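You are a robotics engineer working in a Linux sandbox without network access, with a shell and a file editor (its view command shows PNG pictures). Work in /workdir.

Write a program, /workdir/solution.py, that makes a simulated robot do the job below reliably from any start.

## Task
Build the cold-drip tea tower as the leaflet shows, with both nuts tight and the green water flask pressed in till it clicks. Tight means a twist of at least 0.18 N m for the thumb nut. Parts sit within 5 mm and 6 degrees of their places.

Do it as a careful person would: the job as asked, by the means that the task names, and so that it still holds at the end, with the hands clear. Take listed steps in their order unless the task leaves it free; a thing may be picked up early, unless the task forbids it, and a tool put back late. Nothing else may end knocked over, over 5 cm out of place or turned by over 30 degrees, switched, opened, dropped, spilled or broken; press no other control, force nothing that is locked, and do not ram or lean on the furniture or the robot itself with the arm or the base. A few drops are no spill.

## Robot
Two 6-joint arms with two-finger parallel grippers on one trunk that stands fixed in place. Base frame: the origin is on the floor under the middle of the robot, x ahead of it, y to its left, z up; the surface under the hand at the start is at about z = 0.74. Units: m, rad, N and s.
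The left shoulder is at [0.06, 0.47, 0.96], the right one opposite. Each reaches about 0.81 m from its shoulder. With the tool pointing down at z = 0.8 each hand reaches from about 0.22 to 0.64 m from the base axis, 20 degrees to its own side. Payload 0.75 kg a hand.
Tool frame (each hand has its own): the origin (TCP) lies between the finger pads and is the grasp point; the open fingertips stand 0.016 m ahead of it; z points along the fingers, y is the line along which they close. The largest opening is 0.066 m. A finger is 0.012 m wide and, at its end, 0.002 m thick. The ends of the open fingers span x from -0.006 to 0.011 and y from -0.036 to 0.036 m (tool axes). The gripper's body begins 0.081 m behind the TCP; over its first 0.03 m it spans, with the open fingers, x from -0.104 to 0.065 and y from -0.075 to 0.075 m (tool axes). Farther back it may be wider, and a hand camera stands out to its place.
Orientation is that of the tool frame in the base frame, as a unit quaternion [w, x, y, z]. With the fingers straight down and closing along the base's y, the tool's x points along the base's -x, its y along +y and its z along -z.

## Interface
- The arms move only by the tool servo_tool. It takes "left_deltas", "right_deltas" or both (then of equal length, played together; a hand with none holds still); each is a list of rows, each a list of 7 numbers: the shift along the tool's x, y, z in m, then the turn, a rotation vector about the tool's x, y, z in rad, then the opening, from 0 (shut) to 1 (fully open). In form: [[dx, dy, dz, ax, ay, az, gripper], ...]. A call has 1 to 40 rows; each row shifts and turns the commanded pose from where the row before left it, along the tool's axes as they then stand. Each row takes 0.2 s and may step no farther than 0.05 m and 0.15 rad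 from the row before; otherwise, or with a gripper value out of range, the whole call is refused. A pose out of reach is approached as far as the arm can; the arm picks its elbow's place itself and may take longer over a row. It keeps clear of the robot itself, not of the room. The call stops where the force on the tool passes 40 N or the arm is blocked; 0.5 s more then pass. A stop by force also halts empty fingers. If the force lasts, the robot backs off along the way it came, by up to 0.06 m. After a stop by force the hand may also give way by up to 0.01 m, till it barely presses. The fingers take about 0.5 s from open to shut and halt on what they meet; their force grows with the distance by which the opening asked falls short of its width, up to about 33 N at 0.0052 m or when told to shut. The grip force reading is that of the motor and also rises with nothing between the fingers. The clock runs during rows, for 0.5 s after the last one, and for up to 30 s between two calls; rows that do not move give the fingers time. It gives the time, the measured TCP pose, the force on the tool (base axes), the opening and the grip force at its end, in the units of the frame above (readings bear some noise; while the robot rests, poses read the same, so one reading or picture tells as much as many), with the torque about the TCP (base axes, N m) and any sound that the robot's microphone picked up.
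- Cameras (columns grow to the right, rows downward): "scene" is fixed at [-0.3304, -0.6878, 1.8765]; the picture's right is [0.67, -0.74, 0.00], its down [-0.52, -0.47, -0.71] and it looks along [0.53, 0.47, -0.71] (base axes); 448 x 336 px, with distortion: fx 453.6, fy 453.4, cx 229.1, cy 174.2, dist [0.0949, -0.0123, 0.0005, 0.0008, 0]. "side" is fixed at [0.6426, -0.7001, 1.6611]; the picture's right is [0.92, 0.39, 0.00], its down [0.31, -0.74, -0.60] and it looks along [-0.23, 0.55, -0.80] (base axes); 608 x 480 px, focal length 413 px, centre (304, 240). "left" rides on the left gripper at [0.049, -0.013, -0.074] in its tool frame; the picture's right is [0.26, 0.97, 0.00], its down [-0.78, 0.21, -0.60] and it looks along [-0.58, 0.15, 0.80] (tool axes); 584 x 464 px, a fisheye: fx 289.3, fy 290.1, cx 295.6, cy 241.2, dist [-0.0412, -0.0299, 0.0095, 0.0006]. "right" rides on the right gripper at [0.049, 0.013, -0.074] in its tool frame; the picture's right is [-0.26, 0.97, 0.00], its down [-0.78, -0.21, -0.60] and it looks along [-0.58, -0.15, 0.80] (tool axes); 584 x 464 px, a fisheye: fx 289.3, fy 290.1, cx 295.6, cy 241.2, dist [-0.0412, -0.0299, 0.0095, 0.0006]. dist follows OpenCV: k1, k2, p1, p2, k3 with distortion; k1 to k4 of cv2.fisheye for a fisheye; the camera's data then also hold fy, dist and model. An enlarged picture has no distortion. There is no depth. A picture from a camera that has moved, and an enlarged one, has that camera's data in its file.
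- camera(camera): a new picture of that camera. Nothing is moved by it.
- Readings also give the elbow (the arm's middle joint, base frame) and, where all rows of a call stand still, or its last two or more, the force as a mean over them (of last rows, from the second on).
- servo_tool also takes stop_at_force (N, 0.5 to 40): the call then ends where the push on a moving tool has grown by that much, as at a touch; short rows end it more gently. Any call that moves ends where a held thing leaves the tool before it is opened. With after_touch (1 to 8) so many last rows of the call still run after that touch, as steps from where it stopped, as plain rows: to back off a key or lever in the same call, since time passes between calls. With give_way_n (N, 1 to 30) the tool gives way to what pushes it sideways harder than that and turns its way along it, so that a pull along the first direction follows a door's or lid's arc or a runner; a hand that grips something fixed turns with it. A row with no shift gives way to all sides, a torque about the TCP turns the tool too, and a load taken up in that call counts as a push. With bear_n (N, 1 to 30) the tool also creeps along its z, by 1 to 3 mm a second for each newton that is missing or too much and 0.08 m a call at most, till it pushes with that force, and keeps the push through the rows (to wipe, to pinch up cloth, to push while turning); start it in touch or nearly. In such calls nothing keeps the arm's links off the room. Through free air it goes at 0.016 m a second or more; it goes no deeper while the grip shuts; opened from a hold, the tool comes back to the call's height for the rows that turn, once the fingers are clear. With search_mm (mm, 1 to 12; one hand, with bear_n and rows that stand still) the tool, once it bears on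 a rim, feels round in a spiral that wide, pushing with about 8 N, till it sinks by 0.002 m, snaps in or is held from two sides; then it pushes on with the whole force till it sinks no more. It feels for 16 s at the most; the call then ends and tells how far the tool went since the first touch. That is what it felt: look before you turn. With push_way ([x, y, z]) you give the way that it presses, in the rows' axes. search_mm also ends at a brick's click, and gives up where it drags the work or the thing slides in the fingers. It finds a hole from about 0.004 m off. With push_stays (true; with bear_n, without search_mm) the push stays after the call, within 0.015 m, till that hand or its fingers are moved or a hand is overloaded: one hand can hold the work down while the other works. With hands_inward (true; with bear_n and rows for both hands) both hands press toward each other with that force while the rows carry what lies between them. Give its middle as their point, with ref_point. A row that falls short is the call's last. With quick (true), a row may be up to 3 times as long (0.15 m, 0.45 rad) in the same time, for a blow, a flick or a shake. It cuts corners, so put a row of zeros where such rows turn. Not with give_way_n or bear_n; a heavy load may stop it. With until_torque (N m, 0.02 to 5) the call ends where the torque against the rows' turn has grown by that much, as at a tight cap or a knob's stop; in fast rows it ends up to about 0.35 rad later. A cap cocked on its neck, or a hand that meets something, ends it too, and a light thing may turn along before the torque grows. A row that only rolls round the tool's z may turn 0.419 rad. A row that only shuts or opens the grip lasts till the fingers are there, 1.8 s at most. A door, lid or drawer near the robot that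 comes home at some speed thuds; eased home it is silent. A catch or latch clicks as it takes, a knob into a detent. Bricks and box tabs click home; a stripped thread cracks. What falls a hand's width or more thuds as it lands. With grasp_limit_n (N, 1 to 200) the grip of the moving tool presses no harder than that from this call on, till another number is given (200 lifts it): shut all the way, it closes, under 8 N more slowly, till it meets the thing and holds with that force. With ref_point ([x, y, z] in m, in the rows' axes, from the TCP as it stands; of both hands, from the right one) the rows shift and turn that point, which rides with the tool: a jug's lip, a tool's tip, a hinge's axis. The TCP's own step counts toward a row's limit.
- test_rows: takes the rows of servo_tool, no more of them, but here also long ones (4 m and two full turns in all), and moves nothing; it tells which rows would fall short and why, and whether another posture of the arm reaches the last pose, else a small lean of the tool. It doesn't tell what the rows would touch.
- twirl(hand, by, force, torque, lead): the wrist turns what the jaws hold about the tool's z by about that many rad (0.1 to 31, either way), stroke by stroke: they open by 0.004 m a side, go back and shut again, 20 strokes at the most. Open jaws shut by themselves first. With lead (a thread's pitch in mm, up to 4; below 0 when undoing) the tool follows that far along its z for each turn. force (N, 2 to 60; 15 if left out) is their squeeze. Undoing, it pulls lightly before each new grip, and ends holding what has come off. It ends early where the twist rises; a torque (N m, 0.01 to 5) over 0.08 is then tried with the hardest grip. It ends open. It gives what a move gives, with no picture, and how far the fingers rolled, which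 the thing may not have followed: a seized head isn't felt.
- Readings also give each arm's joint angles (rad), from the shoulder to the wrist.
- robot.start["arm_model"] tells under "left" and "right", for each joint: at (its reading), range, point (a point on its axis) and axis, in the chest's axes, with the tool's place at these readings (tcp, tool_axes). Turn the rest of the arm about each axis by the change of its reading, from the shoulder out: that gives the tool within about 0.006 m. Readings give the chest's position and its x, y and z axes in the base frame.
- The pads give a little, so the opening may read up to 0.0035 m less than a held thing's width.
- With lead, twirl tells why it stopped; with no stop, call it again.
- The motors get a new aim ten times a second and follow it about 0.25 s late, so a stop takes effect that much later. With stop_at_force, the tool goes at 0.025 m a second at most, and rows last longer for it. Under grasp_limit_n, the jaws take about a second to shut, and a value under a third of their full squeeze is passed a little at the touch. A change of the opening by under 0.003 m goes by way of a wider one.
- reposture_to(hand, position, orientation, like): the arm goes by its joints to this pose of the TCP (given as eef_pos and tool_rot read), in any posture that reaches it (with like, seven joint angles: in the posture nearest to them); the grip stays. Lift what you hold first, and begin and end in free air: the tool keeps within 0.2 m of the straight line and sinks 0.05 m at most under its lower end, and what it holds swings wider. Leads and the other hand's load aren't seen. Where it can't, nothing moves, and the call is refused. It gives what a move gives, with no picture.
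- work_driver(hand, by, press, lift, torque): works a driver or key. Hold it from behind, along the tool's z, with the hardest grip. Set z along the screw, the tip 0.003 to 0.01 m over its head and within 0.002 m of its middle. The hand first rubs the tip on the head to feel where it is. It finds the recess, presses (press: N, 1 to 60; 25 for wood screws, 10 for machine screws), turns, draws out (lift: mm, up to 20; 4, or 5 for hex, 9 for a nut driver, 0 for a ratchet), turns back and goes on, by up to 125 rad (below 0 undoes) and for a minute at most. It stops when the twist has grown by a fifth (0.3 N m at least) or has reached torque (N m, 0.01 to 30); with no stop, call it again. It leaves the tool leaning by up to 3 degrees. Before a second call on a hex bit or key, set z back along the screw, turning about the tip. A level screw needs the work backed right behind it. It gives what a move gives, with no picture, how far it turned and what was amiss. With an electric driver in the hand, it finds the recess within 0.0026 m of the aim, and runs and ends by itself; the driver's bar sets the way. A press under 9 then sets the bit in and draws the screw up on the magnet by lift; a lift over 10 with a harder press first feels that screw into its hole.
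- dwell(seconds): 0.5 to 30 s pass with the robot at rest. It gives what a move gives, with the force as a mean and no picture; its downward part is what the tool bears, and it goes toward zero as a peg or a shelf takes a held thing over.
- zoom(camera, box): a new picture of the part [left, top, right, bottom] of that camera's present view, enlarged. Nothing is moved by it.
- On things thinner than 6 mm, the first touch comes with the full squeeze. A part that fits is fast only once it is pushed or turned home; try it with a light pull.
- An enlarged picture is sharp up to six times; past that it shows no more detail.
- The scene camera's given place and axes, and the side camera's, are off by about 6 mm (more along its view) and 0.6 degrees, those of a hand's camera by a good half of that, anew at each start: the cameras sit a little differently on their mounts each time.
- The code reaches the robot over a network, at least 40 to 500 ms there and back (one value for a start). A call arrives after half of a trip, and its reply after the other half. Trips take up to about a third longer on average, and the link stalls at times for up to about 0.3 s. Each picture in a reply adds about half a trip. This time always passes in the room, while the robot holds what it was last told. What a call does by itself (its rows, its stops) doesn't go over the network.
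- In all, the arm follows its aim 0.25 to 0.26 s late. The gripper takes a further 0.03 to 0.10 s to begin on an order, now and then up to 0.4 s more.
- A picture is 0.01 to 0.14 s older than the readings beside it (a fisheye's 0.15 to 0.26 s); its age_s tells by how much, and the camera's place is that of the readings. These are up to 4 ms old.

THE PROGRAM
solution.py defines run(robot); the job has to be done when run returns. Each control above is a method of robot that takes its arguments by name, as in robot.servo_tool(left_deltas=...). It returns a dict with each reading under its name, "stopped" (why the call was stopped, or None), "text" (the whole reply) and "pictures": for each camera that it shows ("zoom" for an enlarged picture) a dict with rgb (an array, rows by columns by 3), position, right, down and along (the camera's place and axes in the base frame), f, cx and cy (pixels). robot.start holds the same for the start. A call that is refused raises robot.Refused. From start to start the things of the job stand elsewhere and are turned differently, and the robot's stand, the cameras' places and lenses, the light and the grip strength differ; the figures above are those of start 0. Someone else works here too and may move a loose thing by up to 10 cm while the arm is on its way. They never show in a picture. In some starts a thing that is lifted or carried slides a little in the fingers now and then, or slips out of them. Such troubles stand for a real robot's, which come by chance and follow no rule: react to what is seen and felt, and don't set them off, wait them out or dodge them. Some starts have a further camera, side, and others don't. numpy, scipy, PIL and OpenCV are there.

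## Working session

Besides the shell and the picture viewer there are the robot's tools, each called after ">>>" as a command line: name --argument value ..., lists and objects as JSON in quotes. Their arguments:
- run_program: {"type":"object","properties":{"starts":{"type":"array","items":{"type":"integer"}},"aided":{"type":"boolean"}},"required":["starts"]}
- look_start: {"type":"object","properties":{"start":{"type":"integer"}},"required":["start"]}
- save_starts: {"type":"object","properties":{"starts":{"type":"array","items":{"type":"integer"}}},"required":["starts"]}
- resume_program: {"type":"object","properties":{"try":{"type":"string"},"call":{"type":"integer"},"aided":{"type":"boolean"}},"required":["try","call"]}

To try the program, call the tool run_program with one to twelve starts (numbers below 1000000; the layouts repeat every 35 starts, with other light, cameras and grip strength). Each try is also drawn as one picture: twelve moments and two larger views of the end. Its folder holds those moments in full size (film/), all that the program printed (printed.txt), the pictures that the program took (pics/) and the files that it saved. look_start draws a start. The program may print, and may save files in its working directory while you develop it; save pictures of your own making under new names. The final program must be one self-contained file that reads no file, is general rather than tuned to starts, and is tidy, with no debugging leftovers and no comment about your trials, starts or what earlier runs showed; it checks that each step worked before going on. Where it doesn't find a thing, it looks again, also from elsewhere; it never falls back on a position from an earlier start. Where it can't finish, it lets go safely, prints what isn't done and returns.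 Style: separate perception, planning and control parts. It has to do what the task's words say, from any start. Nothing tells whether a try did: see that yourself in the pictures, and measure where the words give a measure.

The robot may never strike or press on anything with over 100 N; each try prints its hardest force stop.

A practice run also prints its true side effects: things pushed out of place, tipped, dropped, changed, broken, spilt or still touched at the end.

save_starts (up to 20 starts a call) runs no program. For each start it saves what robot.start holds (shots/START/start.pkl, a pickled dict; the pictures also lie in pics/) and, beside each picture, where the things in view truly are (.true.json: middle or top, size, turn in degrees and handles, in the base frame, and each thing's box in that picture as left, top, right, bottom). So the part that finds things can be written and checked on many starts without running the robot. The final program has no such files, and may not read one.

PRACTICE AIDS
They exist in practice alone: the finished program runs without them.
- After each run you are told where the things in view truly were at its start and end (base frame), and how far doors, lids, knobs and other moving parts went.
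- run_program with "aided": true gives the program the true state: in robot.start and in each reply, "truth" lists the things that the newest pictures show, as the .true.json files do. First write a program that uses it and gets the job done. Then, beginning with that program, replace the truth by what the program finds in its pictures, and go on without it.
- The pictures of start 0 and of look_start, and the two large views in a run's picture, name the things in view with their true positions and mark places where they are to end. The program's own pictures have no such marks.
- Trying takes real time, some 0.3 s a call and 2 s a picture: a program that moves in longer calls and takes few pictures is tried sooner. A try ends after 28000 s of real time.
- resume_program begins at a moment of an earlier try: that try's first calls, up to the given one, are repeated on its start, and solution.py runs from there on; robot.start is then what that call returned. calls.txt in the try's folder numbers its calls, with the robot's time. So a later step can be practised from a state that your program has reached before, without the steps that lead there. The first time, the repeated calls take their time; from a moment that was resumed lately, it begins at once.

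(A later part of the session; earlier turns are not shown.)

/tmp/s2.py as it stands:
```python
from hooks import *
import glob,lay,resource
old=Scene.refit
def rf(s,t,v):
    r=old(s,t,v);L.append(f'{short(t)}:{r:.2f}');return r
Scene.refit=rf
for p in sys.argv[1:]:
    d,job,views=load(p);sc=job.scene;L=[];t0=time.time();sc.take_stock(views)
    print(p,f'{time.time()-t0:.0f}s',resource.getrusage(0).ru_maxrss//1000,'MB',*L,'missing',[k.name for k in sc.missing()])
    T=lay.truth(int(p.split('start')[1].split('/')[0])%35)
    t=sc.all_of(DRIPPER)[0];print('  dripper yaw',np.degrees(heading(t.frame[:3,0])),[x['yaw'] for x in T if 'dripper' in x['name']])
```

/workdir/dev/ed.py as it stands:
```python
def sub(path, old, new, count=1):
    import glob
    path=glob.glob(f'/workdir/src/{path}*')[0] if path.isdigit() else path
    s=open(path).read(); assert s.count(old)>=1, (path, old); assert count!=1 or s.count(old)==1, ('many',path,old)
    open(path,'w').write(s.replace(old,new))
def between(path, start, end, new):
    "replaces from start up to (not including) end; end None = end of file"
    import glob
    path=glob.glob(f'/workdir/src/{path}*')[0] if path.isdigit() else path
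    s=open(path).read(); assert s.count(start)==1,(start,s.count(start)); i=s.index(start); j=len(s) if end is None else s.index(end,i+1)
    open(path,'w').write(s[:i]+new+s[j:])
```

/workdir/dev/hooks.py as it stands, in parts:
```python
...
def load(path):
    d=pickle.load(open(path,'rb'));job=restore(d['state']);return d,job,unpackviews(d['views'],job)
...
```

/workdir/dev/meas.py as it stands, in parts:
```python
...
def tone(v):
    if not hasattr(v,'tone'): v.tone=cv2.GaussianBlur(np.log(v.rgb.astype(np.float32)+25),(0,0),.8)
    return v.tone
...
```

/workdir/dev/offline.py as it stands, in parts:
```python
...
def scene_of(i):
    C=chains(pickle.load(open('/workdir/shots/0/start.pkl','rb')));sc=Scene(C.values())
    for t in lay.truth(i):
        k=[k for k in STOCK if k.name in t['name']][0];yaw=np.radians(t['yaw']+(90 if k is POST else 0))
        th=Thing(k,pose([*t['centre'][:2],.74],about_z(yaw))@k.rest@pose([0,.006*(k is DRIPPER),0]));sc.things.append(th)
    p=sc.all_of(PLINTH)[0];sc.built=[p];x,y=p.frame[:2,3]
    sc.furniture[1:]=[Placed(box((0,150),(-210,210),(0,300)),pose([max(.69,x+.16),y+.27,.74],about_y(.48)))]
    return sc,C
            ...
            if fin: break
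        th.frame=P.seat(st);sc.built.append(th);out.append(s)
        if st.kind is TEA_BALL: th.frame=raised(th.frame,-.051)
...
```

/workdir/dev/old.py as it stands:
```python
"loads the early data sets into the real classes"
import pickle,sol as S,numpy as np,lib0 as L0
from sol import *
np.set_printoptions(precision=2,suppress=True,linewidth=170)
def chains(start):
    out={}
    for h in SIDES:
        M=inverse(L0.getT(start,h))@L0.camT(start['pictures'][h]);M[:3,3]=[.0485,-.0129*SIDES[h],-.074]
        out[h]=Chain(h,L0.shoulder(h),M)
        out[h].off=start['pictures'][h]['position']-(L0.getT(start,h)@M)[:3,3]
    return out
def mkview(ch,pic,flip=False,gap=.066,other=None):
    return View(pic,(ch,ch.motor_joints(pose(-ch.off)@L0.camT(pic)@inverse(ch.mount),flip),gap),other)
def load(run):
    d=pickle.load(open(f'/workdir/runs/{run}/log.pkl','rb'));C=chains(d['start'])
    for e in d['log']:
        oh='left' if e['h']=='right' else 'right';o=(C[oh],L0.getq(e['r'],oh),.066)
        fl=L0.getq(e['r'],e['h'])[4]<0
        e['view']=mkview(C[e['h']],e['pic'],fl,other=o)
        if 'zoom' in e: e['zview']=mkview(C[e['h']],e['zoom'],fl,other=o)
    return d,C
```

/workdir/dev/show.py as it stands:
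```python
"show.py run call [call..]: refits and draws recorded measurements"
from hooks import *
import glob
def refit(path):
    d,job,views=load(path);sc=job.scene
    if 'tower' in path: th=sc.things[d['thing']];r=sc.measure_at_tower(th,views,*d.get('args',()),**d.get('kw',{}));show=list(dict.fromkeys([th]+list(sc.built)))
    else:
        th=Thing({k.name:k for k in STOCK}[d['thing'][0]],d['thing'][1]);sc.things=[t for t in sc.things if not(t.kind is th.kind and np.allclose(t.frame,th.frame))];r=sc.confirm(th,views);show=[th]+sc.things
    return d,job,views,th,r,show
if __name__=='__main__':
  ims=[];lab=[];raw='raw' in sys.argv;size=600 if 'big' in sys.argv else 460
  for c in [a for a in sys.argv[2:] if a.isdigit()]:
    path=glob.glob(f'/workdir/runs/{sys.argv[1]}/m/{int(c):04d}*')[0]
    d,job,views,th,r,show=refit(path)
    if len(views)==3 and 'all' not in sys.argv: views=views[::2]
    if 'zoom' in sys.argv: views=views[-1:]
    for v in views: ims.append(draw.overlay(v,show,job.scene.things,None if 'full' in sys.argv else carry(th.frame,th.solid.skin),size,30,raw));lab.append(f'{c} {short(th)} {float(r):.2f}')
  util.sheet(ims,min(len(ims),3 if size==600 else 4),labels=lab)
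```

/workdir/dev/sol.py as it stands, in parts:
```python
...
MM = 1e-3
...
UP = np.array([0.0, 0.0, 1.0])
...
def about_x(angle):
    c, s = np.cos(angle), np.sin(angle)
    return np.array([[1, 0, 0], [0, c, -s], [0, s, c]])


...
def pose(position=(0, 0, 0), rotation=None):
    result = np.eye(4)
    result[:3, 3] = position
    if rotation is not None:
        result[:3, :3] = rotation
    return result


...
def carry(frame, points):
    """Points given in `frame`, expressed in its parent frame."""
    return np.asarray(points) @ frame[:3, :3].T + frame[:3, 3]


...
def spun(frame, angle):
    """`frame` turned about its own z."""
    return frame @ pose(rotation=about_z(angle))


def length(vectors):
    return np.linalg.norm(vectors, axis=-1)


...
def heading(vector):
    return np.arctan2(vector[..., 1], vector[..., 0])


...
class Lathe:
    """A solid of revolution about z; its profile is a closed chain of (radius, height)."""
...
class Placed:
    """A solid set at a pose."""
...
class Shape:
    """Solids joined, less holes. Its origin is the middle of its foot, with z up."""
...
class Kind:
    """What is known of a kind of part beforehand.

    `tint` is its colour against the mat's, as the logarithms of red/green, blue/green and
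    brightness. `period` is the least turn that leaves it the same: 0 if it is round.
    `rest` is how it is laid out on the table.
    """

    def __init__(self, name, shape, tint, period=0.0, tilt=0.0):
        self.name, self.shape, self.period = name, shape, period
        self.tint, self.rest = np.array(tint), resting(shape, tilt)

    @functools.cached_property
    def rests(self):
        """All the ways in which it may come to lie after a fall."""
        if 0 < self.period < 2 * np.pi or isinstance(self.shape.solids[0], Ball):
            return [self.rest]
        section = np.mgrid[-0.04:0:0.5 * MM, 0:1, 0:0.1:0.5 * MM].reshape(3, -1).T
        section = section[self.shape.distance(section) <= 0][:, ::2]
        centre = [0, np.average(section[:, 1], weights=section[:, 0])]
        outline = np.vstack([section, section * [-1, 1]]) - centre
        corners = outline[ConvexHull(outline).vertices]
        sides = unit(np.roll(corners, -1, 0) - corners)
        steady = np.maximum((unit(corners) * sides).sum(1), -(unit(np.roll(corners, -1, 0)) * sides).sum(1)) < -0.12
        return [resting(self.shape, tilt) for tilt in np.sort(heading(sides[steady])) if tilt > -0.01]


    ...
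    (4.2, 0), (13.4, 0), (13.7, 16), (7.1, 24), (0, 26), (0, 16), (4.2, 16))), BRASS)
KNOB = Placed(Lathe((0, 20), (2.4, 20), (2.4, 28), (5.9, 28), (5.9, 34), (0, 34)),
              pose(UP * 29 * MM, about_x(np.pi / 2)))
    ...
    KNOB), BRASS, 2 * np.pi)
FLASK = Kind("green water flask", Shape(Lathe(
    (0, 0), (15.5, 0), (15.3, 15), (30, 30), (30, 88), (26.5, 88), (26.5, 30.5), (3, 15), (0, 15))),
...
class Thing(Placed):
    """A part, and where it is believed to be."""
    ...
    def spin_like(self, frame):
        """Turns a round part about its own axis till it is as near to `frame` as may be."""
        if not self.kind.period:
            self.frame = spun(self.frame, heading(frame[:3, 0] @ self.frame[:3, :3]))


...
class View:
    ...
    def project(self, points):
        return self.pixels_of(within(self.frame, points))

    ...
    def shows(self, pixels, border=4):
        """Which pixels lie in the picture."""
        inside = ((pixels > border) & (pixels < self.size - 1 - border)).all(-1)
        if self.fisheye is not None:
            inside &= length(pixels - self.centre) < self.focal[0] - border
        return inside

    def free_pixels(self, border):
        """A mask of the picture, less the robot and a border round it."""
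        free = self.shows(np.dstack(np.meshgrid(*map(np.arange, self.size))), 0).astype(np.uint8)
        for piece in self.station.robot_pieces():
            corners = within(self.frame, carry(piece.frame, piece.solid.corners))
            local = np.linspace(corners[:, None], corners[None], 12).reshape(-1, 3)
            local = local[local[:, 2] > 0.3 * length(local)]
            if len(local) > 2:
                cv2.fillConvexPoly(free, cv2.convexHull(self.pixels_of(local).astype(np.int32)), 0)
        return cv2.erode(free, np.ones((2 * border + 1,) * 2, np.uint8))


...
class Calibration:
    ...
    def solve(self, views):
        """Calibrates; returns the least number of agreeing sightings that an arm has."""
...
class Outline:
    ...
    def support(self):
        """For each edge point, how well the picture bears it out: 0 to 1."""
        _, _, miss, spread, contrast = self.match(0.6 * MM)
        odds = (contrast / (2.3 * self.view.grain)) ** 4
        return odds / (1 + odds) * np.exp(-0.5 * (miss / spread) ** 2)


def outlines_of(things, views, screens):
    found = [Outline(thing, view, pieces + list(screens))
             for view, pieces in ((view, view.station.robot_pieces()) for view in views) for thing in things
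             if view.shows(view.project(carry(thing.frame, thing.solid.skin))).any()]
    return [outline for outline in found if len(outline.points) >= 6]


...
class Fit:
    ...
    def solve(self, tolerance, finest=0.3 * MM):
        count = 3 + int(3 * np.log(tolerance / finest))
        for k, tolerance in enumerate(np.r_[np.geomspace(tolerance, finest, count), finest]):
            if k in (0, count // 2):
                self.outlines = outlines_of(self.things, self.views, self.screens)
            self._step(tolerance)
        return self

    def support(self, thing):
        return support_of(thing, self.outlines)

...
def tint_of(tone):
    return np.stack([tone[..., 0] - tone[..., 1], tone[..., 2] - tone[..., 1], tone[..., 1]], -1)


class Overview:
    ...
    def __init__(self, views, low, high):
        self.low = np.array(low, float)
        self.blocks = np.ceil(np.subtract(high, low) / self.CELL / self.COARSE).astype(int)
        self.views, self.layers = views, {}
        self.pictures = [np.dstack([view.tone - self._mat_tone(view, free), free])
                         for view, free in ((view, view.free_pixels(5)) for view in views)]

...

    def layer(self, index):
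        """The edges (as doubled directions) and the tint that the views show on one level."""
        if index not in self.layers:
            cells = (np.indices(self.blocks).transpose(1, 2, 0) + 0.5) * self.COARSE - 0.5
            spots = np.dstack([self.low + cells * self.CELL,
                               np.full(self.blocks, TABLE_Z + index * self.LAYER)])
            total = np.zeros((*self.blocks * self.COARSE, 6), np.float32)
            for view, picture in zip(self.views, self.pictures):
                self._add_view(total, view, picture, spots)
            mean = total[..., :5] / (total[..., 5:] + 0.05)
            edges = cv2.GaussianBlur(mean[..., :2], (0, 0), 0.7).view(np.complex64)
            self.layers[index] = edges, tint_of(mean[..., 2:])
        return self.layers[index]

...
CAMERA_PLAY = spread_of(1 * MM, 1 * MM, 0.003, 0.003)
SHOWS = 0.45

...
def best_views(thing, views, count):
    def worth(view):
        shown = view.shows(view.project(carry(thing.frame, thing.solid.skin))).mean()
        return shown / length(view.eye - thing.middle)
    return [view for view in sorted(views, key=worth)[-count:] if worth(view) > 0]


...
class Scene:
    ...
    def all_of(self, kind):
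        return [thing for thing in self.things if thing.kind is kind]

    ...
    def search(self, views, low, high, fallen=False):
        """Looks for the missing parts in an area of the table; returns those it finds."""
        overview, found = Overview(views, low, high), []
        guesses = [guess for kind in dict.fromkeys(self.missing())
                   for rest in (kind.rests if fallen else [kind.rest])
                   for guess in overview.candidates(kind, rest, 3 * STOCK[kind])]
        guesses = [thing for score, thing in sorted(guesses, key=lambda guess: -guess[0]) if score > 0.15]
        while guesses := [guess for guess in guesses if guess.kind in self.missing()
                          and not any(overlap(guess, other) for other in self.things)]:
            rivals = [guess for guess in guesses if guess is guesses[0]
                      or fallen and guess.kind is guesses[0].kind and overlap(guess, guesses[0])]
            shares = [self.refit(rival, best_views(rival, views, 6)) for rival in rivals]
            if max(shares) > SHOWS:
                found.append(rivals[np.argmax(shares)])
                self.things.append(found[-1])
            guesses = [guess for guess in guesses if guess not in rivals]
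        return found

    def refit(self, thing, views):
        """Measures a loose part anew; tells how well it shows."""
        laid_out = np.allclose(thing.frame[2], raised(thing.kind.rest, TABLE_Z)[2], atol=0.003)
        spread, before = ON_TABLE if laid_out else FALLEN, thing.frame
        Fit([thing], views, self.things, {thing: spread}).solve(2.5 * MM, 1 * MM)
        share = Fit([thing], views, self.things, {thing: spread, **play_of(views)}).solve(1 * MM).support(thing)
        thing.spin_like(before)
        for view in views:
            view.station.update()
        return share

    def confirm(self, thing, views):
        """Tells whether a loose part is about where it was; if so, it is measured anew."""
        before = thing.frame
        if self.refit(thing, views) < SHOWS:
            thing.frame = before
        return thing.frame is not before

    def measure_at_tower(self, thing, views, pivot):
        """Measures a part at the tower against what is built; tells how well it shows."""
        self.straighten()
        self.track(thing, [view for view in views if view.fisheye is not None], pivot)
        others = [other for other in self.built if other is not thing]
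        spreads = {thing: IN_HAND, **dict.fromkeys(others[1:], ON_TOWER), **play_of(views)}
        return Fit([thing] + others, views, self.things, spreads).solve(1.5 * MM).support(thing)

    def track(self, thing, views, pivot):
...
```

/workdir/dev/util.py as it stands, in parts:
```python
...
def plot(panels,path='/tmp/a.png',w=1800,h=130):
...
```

View /tmp/a.png

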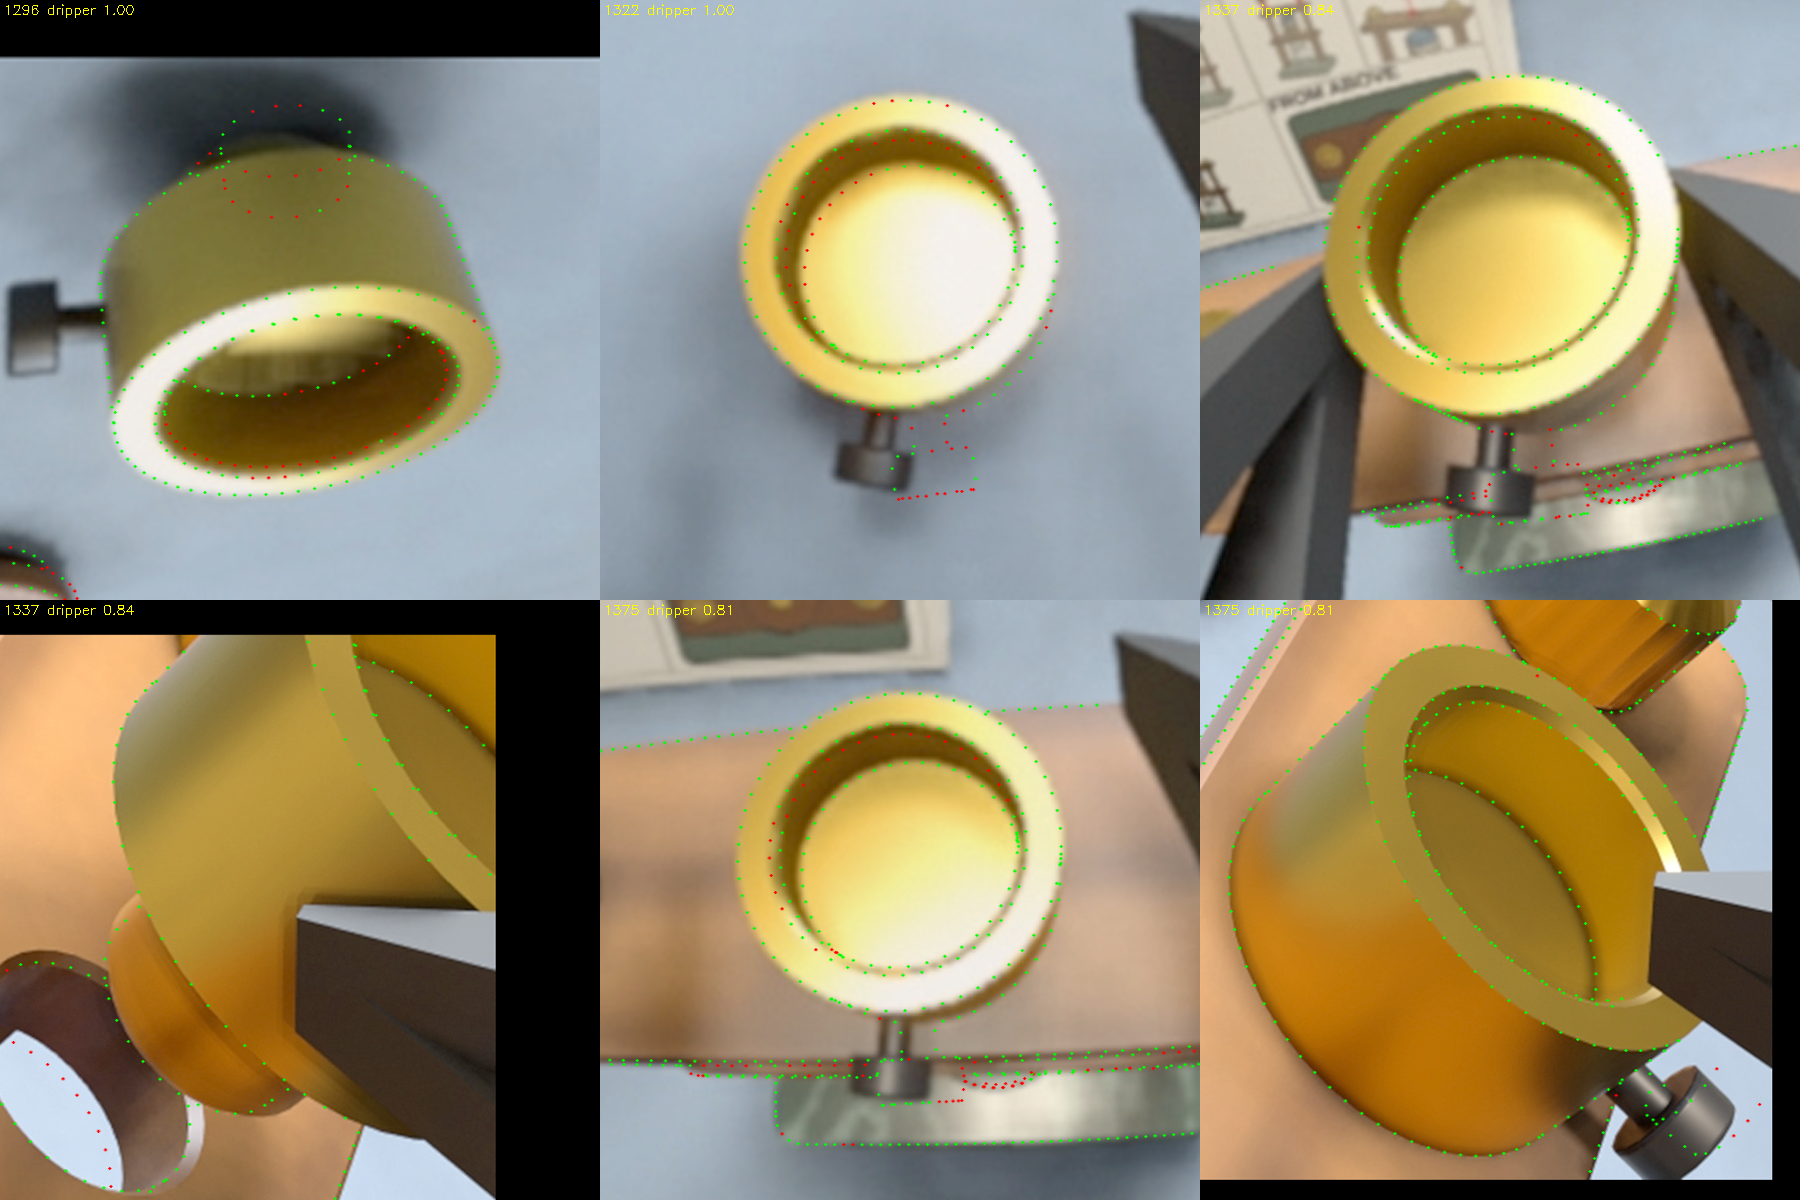

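```bash
cd /workdir; cat > /tmp/e.py <<'EOF'
from ed import *
between('20','KNOB = Placed','FLASK = Kind','''KNOB = Kind("dripper's knob", Shape(Placed(
    Lathe((0, 20), (2.4, 20), (2.4, 28), (5.9, 28), (5.9, 34), (0, 34)),
    pose(UP * 29 * MM, about_x(np.pi / 2)))), (0, 0, -0.8))
DRIPPER = Kind("brass dripper", Shape(Lathe(
    (0, 0), (9.7, 0), (10.5, 18), (22, 18), (22, 40), (17.4, 40), (16.2, 39), (16.2, 27.5), (0, 27.5)),
    *KNOB.shape.solids), BRASS, 2 * np.pi)
''')
sub('30','''    def free_pixels(self, border):''','''    @functools.cached_property
    def free(self):
        return self.free_pixels(5)

    def free_cells(self, points):
        """Rows and columns of those points that lie in the picture and clear of the robot."""
        pixels = self.project(points)
        columns, rows = pixels[self.shows(pixels)].astype(int).T
        return rows[self.free[rows, columns] > 0], columns[self.free[rows, columns] > 0]

    def free_pixels(self, border):''')
between('35','        self.pictures = [','    def layer(','''        self.pictures = [np.dstack([view.tone - self._mat_tone(view), view.free]) for view in views]

    @staticmethod
    def _mat_tone(view):
        spots = np.mgrid[0.28:0.7:0.01, -0.55:0.5:0.01, TABLE_Z:1].reshape(3, -1).T
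        tones = view.tone[view.free_cells(spots)]
        return np.median(tones if len(tones) > 20 else view.tone.reshape(-1, 3), 0)

''')
sub('35','edges, tint_of(mean[..., 2:])','edges, np.float16(tint_of(mean[..., 2:]))')
between('40','        shown = view.shows','    return [view for','''        shown = len(view.free_cells(carry(thing.frame, thing.solid.skin))[0])
        return shown / length(view.eye - thing.middle)
''')
sub('40','''    def confirm(self, thing, views):''','''    def find_knob(self, thing, views):
        """Turns the dripper, which is round but for its knob, till the knob fits the pictures."""
        def evidence(angle):
            frame = spun(thing.frame, angle)
            outlines = outlines_of([Thing(KNOB, frame)], views, [Thing(DRIPPER, frame), *others])
            return sum((outline.support() - 0.4).sum() for outline in outlines) + np.cos(angle)

        if thing.kind is DRIPPER:
            others, best = [other for other in self.things if other is not thing], 0
            for angles in (np.arange(-np.pi, np.pi, 0.04), np.linspace(-0.03, 0.03, 7)):
                best = max(best + angles, key=evidence)
            thing.frame = spun(thing.frame, best)

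    def confirm(self, thing, views):''')
sub('40','''        thing.spin_like(before)
''','''        thing.spin_like(before)
        self.find_knob(thing, views)
''')
sub('40','''        return Fit([thing] + others, views, self.things, spreads).solve(1.5 * MM).support(thing)
''','''        share = Fit([thing] + others, views, self.things, spreads).solve(1.5 * MM).support(thing)
        self.find_knob(thing, views)
        return share
''')
sub('40','SHOWS = 0.45','SHOWS_FROM_AFAR, SHOWS = 0.33, 0.45')
sub('40','max(shares) > SHOWS','max(shares) > SHOWS_FROM_AFAR')
EOF
./p /tmp/e.py; ./p /tmp/s2.py runs/01[034]*/m/*stock*; time ./p dev/show.py 023_start12 1296 1322 1337 1375; ls runs/01[134]*
```

```text
runs/010_start12/m/0050_stock.pkl 39s 553 MB squar:0.75 post:0.58 post:0.56 lid:0.66 ball:0.94 dish:0.46 funnel:0.68 sieve:0.59 plinth:0.61 chamber:0.52 nut:0.57 carafe:0.63 dripper:0.48 nut:0.58 round:0.70 flask:0.57 spreader:0.56 missing []
  dripper yaw 13.362432936010897 [11.0]
runs/011_start12:
calls.txt
film
film.png
log.pkl
pics
printed.txt
solution.py

runs/011_start3:
calls.txt
film
film.png
log.pkl
pics
printed.txt
solution.py

runs/011_start9:
calls.txt
film
film.png
log.pkl
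pics
printed.txt
solution.py

runs/013_start0:
calls.txt
film
film.png
log.pkl
pics
printed.txt
solution.py

runs/014_start12:
calls.txt
ck
film
film.png
log.txt
out.pkl
pics
printed.txt
sol_used.py
solution.py

runs/014_start3:
calls.txt
ck
film
film.png
log.txt
out.pkl
pics
printed.txt
sol_used.py
solution.py

runs/014_start9:
calls.txt
ck
film
film.png
log.txt
out.pkl
pics
printed.txt
sol_used.py
solution.py
real	0m10.707s
user	0m10.569s
sys	0m0.121s
```

View /tmp/a.png

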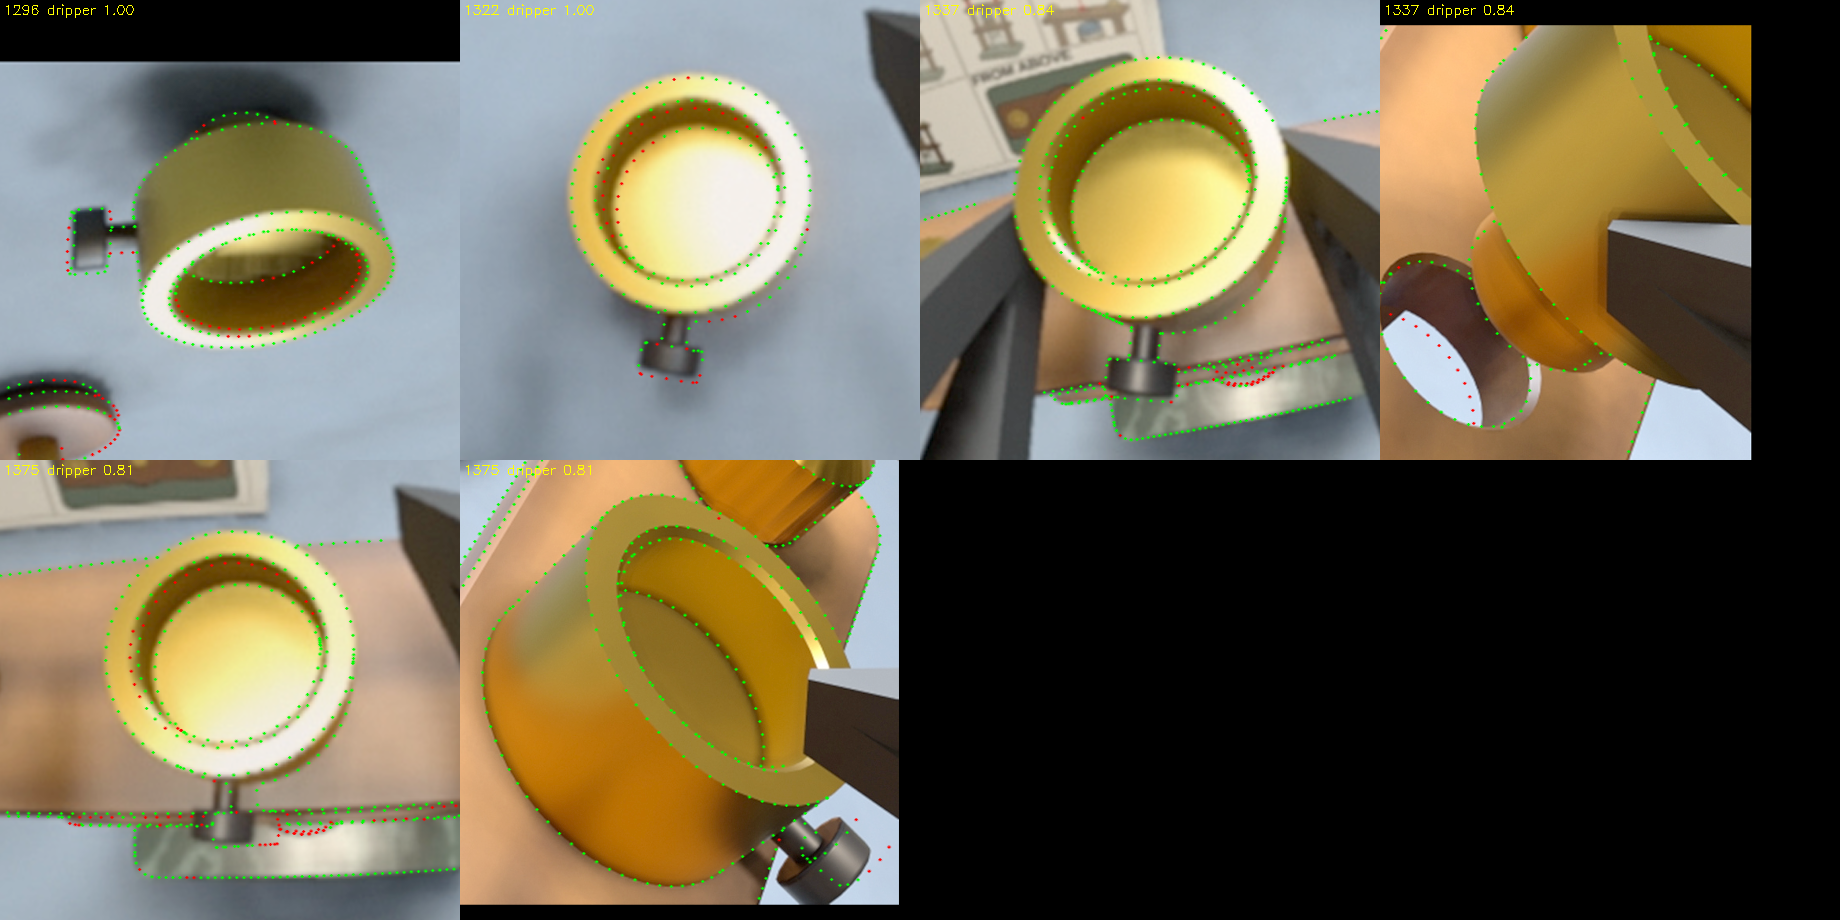

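```bash
cd /workdir; cat > /tmp/s4.py <<'EOF'
from hooks import *
import show,glob
R=[show.refit(p) for p in sorted(glob.glob('runs/023_start12/m/*dripper*'))]
def kind(h,a,b,r,s): return Kind('k',Shape(Placed(Lathe((0,20),(s,20),(s,a),(r,a),(r,b),(0,b)),pose(UP*h*MM,about_x(np.pi/2)))),(0,0,0))
body=Kind('b',Shape(DRIPPER.shape.solids[0]),(0,0,0))
def ev(K,rec,a):
    d,job,views,th,_,_=rec;f=spun(th.frame,a)
    return sum((o.support()-.4).sum() for o in outlines_of([Thing(K,f)],views,[Thing(body,f)]))
P=[29,28,34,5.9,2.4];A=[0,0,0,0,0,-.2,-.2]
for it in range(3):
    K=kind(*P)
    for i,r in enumerate(R):
        an=np.arange(-.3,.3,.02);e=[ev(K,r,a) for a in an];A[i]=an[np.argmax(e)]
        if it!=1: print(i,np.round(e).astype(int))
    for j in range(5):
        c=[P[j]+s for s in np.arange(-2,2.1,.25) if P[j]+s>1];P[j]=max(c,key=lambda v:(K:=kind(*P[:j],v,*P[j+1:])) and sum(ev(K,r,a) for r,a in zip(R,A)))
    print(np.array(P),np.degrees(A))
EOF
./p /tmp/s4.py
```

```text
0 [ 0  1  0  0 -2 -1  1  0  0 -2 -3 -1  2  5  7  8  7  6  5  3  4  5  2  0 -2 -2 -3 -4 -5 -6]
1 [ 0  0 -3 -3 -1 -1 -1 -1  1  4  3  0  1  2  4  5  2 -1 -1  0  2  2  1 -1 -1 -2 -4 -4 -3 -2]
2 [ 2  3  4  3  3  5  8  8  6  6  3  6  6  5  8 12 10  9  8  8  8  7  6  4  4  6  4  2  3  4]
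3 [ 3  6  4  4  5  5  6  4  4  5  5  6  5  4  7 10  8  7  6  6  6  6  7  5  4  4  4  2 -1  1]
4 [ 5  5  3  3  3  6  6  2  4  2  2  3  3  3  8  9  7  6  7  6  7  6  5  4  3  4  2 -1  1  1]
5 [ 2  2  1 -1  1  4  2  1  1  1  2  3  3  3  8 10  7  6  5  4  6  8  5  3  3  4  4  2  0  2]
6 [ 8  9  7  5  5  5  2  4 11 11  7  4  6 10 12 14 10 10 12 12  9  4  3  3  1  1  0 -1  0 -1]
[29.  27.8 33.2  5.7  2.4] [0. 0. 0. 0. 0. 0. 0.]
[28.8 27.8 33.2  5.7  2.1] [-1.1  0.   0.   0.   0.   0.  -6.9]
0 [-1 -2 -1  0  0  0  2  3  4  2  3  4  4  7 10 10  8  6  6  7  7  7  6  4  4  1 -1 -2 -3 -3]
1 [ 1  3  0  0  2  2  3  3  7  8  7  5  6  8  9 10  8  6  5  5  7  8  6  5  5  4  2  2  4  4]
2 [ 3  5  6  6  5  7  9  9  8  7  6  8  9  6 11 15 11 10  9  7  8  9  5  4  5  6  5  4  3  3]
3 [ 3  7  7  6  5  7  8  8  7  8  7  7  6  7 13 16 12 11 12  8  9 11  7  6  7  5  4  5  2  3]
4 [ 7  8  8  7  7 10  9  7  7  7  5  6  5  7 15 15 11 11 11 10 12 10  5  4  6  6  6  5  3  4]
5 [ 1  4  2  1  2  5  5  3  4  3  5  5  6  8 15 17 13 10  8  7 10 11  9  8 10 10  8  5  3  3]
6 [13 15 14 11 11 10 11 13 18 22 19 14 10 13 16 16 15 13 14 16 12  7  5  2  2  3  5  5  3 -1]
[28.8 27.8 33.2  5.7  2.4] [ 0.   0.   0.   0.   0.   0.  -6.9]
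```

```bash
cd /workdir; cat > /tmp/e.py <<'EOF'
from ed import *
sub('20','(2.4, 28), (5.9, 28), (5.9, 34), (0, 34)','(2.4, 27.8), (5.7, 27.8), (5.7, 33.2), (0, 33.2)')
sub('35','''        return odds / (1 + odds) * np.exp(-0.5 * (miss / spread) ** 2)
''','''        return odds / (1 + odds) * np.exp(-0.5 * (miss / spread) ** 2)

    def darkness(self):
        """For each edge point, how much darker than the picture at large it is just inside."""
        inside = carry(self.thing.frame, 0.7 * self.points + 0.3 * self.points.mean(0))
        columns, rows = np.clip(np.rint(self.view.project(inside)), 0, self.view.size - 1).astype(int).T
        return np.median(self.view.tone[::8, ::8, 0]) - self.view.tone[rows, columns, 0]
''')
sub('40','''            return sum((outline.support() - 0.4).sum() for outline in outlines) + np.cos(angle)
''','''            return np.cos(angle) + sum(
                (outline.support() - 0.4) @ (0.5 + 2 * outline.tangents[:, 1] ** 2)
                + np.tanh(outline.darkness() - 0.2).sum() for outline in outlines)
''')
sub('40','round but for its knob, till the knob fits','round but for its dark knob, till that fits')
EOF
./p /tmp/e.py; cat > /tmp/s4.py <<'EOF'
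from hooks import *
import show,glob
R=[show.refit(p) for p in sorted(glob.glob('runs/023_start12/m/*dripper*'))]
d,job,views=load('/tmp/stock12.pkl');t=job.scene.all_of(DRIPPER)[0];vs=best_views(t,views,6);job.scene.refit(t,vs);R.append((d,job,vs,t,0,0))
d,job,views=load('runs/023_start12/m/1320_search.pkl');t=job.scene.search(views,*d['args'],**d['kw'])[0];R.append((d,job,views,t,0,0))
def ev(rec,a):
    d,job,views,th,_,_=rec;f=spun(th.frame,a)
    O=outlines_of([Thing(KNOB,f)],views,[Thing(DRIPPER,f)]+[t for t in job.scene.things if t is not th])
    e=sum((o.support()-.4)@(.5+2*o.tangents[:,1]**2) for o in O);k=sum(np.tanh(o.darkness()-.2).sum() for o in O);return e+k,e,k
print([round(np.degrees(heading(r[3].frame[:3,0]))) for r in R])
util.plot([(str(i),np.array([ev(r,a) for a in np.arange(-3.15,3.16,.03)]).T) for i,r in enumerate(R)],w=1000,h=90)
EOF
./p /tmp/s4.py
```

```text
[6, 5, -104, -100, -94, -175, -94, 13, 5]
```

View /tmp/a.png

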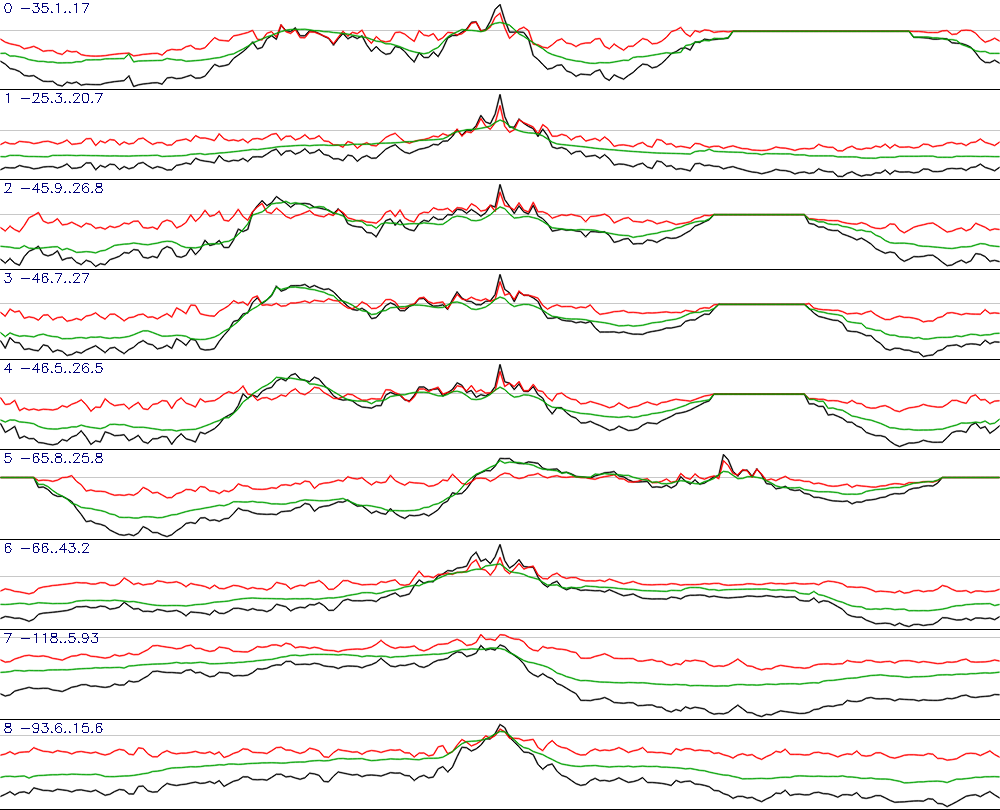

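```bash
cd /workdir; cat > /tmp/e.py <<'EOF'
from ed import *
between('35','    def darkness(self):','def outlines_of','''    def darkness(self):
        """How much darker than the picture at large it is just inside the edge points."""
        inside = carry(self.thing.frame, 0.7 * self.points + 0.3 * self.points.mean(0))
        return np.median(self.view.tone[::8, ::8, 0]) - self.view.tone[self.view.free_cells(inside)][:, 0]


''')
sub('40','np.arange(-np.pi, np.pi, 0.04), np.linspace(-0.03, 0.03, 7)','np.arange(-np.pi, np.pi, 0.03), np.linspace(-0.02, 0.02, 5)')
sub('40','return np.cos(angle) + sum(','return 3 * np.cos(angle) + sum(')
EOF
./p /tmp/e.py; ./p /tmp/s4.py; sed -i 's/sc.built=\[p\]/sc.built={p:p.frame}/; s/sc.built.append(th)/sc.built[th]=th.frame/; s/-.011)/-.0075)/' dev/offline.py; (./p dev/offline.py 0 6 11 13 & sleep 2; ./p dev/offline.py 16 14 17 18; wait) 
```

```text
[6, 6, -104, -100, -94, -94, -94, 13, 5]
0 23s post:[l 0.8 t10>0.7 t10][l 0.9 t-10>1.5 t80] post:[l 0.6 t-10>0.6 t80F] cara:[l 0.2 t-60>0.9 t-60] funn:[l 0.8 t50>1.0 t50] shel:[r 1.3 t40>0.8 t40] cham:[l 0.1 t-60>0.8 t-60] siev:[l 0.1 t-60>0.8 t-60] ball:[r 0.5 t20>0.9 t20] spre:[r 0.3 t-40>0.6 t-40] shel:FAIL nut:[r 1.0 t30>0.1 t30] nut:[l 0.9 t40>0.2 t40] drip:[r 0.3 t-40>0.9 t-40] flas:[r 0.1 t-60>0.4 t-60] lid:[r 0.2 t-50>0.6 t-50]
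16 29s post:[l 1.6 t-10>1.5 t80] post:[l 0.6 t-10>0.6 t80F] cara:[r 1.2 t60>0.6 t60] funn:[l 0.8 t50F>1.0 t50] shel:FAIL cham:[l 0.2 t-60>0.8 t-60] siev:[l 0.2 t-60>0.8 t-60] ball:[r 0.4 t20>0.9 t20] spre:[r 0.3 t-40>0.6 t-40] shel:FAIL nut:[r 0.7 t20>0.2 t20] nut:[l 0.9 t40>0.2 t40] drip:[r 0.1 t-40>0.9 t-40] flas:[r 0.1 t-60>0.4 t-60] lid:[r 0.2 t-50>0.6 t-50]
6 25s post:[l 1.6 t-30>1.1 t-30][r 0.9 t20>0.4 t-70] post:[l 0.9 t10>0.7 t10][r 0.9 t20>0.4 t-70] cara:[l 0.5 t30>0.3 t30][r 0.2 t-60>0.5 t-60] funn:[l 0.6 t10>0.4 t10][r 0.8 t50>0.6 t50] shel:FAIL cham:[l 0.1 t10>0.1 t10][r 0.2 t-50>0.5 t-50] siev:[r 0.8 t40>0.4 t40] ball:[r 0.6 t30>0.9 t30] spre:[r 0.3 t-40>0.7 t-40] shel:[r 1.5 t50F>0.5 t50] nut:[r 0.8 t30>0.2 t30] nut:[r 1.0 t50F>0.3 t50] drip:[r 0.5 t-50>0.9 t-50] flas:[r 0.4 t50>0.2 t50] lid:[r 0.5 t50>0.2 t50]
11 19s post:[l 1.0 t-10>1.5 t80] post:[l 0.5 t0>0.6 t90F] cara:[l 0.1 t-60>0.9 t-60] funn:[l 1.0 t50F>1.0 t50] shel:[r 1.2 t55F>0.4 t55] cham:[l 0.3 t-60>0.8 t-60] siev:[l 0.2 t-60>0.8 t-60] ball:[r 0.5 t20>0.9 t20] spre:[r 0.4 t-40>0.6 t-40] shel:FAIL nut:[l 1.2 t60F>0.6 t60] nut:[l 0.9 t40>0.2 t40] drip:[r 1.1 t30>0.6 t30] flas:[r 0.0 t-60>0.4 t-60] lid:[r 0.2 t-50>0.6 t-50]
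14 37s post:[l 0.6 t0>0.6 t0][r 0.9 t20>0.7 t-70] post:[l 0.6 t0>0.6 t90F] cara:[l 0.3 t-60>0.6 t-60] funn:[l 0.8 t50F>0.6 t50] shel:[r 1.0 t30>1.0 t30][l 1.1 t55F>0.7 t55] cham:[l 0.2 t-60>0.4 t-60] siev:[l 0.3 t-60>0.7 t-60] ball:[l 0.7 t40>1.1 t40] spre:[r 0.2 t0>0.2 t0][l 0.8 t50>0.7 t50] shel:[r 0.8 t10>0.6 t10][l 1.2 t50F>1.1 t50] nut:[r 1.0 t50>0.4 t50] nut:[l 0.9 t40>0.2 t40] drip:[r 0.1 t0>0.1 t0][l 0.5 t50>0.8 t50] flas:[r 0.9 t80F>0.9 t80] lid:FAIL
13 23s post:[l 0.8 t-10>1.5 t80] post:[l 0.6 t-10>0.9 t80F] cara:[l 0.3 t-60>0.9 t-60] funn:[l 0.9 t50F>1.0 t50] shel:[r 1.2 t55F>0.4 t55] cham:[l 0.2 t-60>0.8 t-60] siev:[l 0.2 t-60>0.8 t-60] ball:[r 0.3 t-40>1.2 t-40] spre:[r 0.6 t30>0.4 t30] shel:FAIL nut:[r 0.5 t-30>0.5 t-30] nut:[r 1.0 t40>0.3 t40] drip:[r 0.1 t-40>0.9 t-40] flas:[r 0.1 t-60>0.4 t-60] lid:[r 0.2 t-50>0.6 t-50]
17 25s post:[l 1.3 t-20>1.4 t70] post:[l 0.5 t0>0.6 t90F] cara:[l 0.4 t-60>0.6 t-60] funn:[l 0.9 t50>0.7 t50] shel:[r 1.2 t55F>0.4 t55] cham:[l 0.1 t-60>0.5 t-60] siev:[l 0.1 t-60>0.8 t-60] ball:[r 0.7 t40>1.1 t40] spre:[r 0.7 t50>0.7 t50] shel:[r 1.4 t50>0.6 t50] nut:[r 0.6 t-40>0.6 t-40] nut:[l 0.6 t-40>0.6 t-40] drip:[l 0.2 t10>0.3 t10][l 0.6 t60>0.7 t60] flas:FAIL lid:FAIL
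18 28s post:[l 0.6 t0>1.1 t90F] post:[l 0.5 t0>0.6 t90F] cara:[l 0.2 t-60>0.5 t-60] funn:[l 0.4 t-40>0.9 t-40] shel:FAIL cham:[l 0.3 t-60>0.4 t-60] siev:[l 0.1 t-60>0.6 t-60] ball:FAIL spre:[r 0.3 t-40>0.9 t-40] shel:[r 1.3 t50F>0.3 t50] nut:[r 0.8 t30>0.2 t30] nut:[l 0.8 t30>0.2 t30] drip:[r 0.2 t-50>0.9 t-50] flas:[r 0.5 t50>0.2 t50] lid:[r 0.5 t50>0.3 t50]
```

```bash
cd /workdir; ./p dev/lay.py >/dev/null
```

```text
(no output)
```

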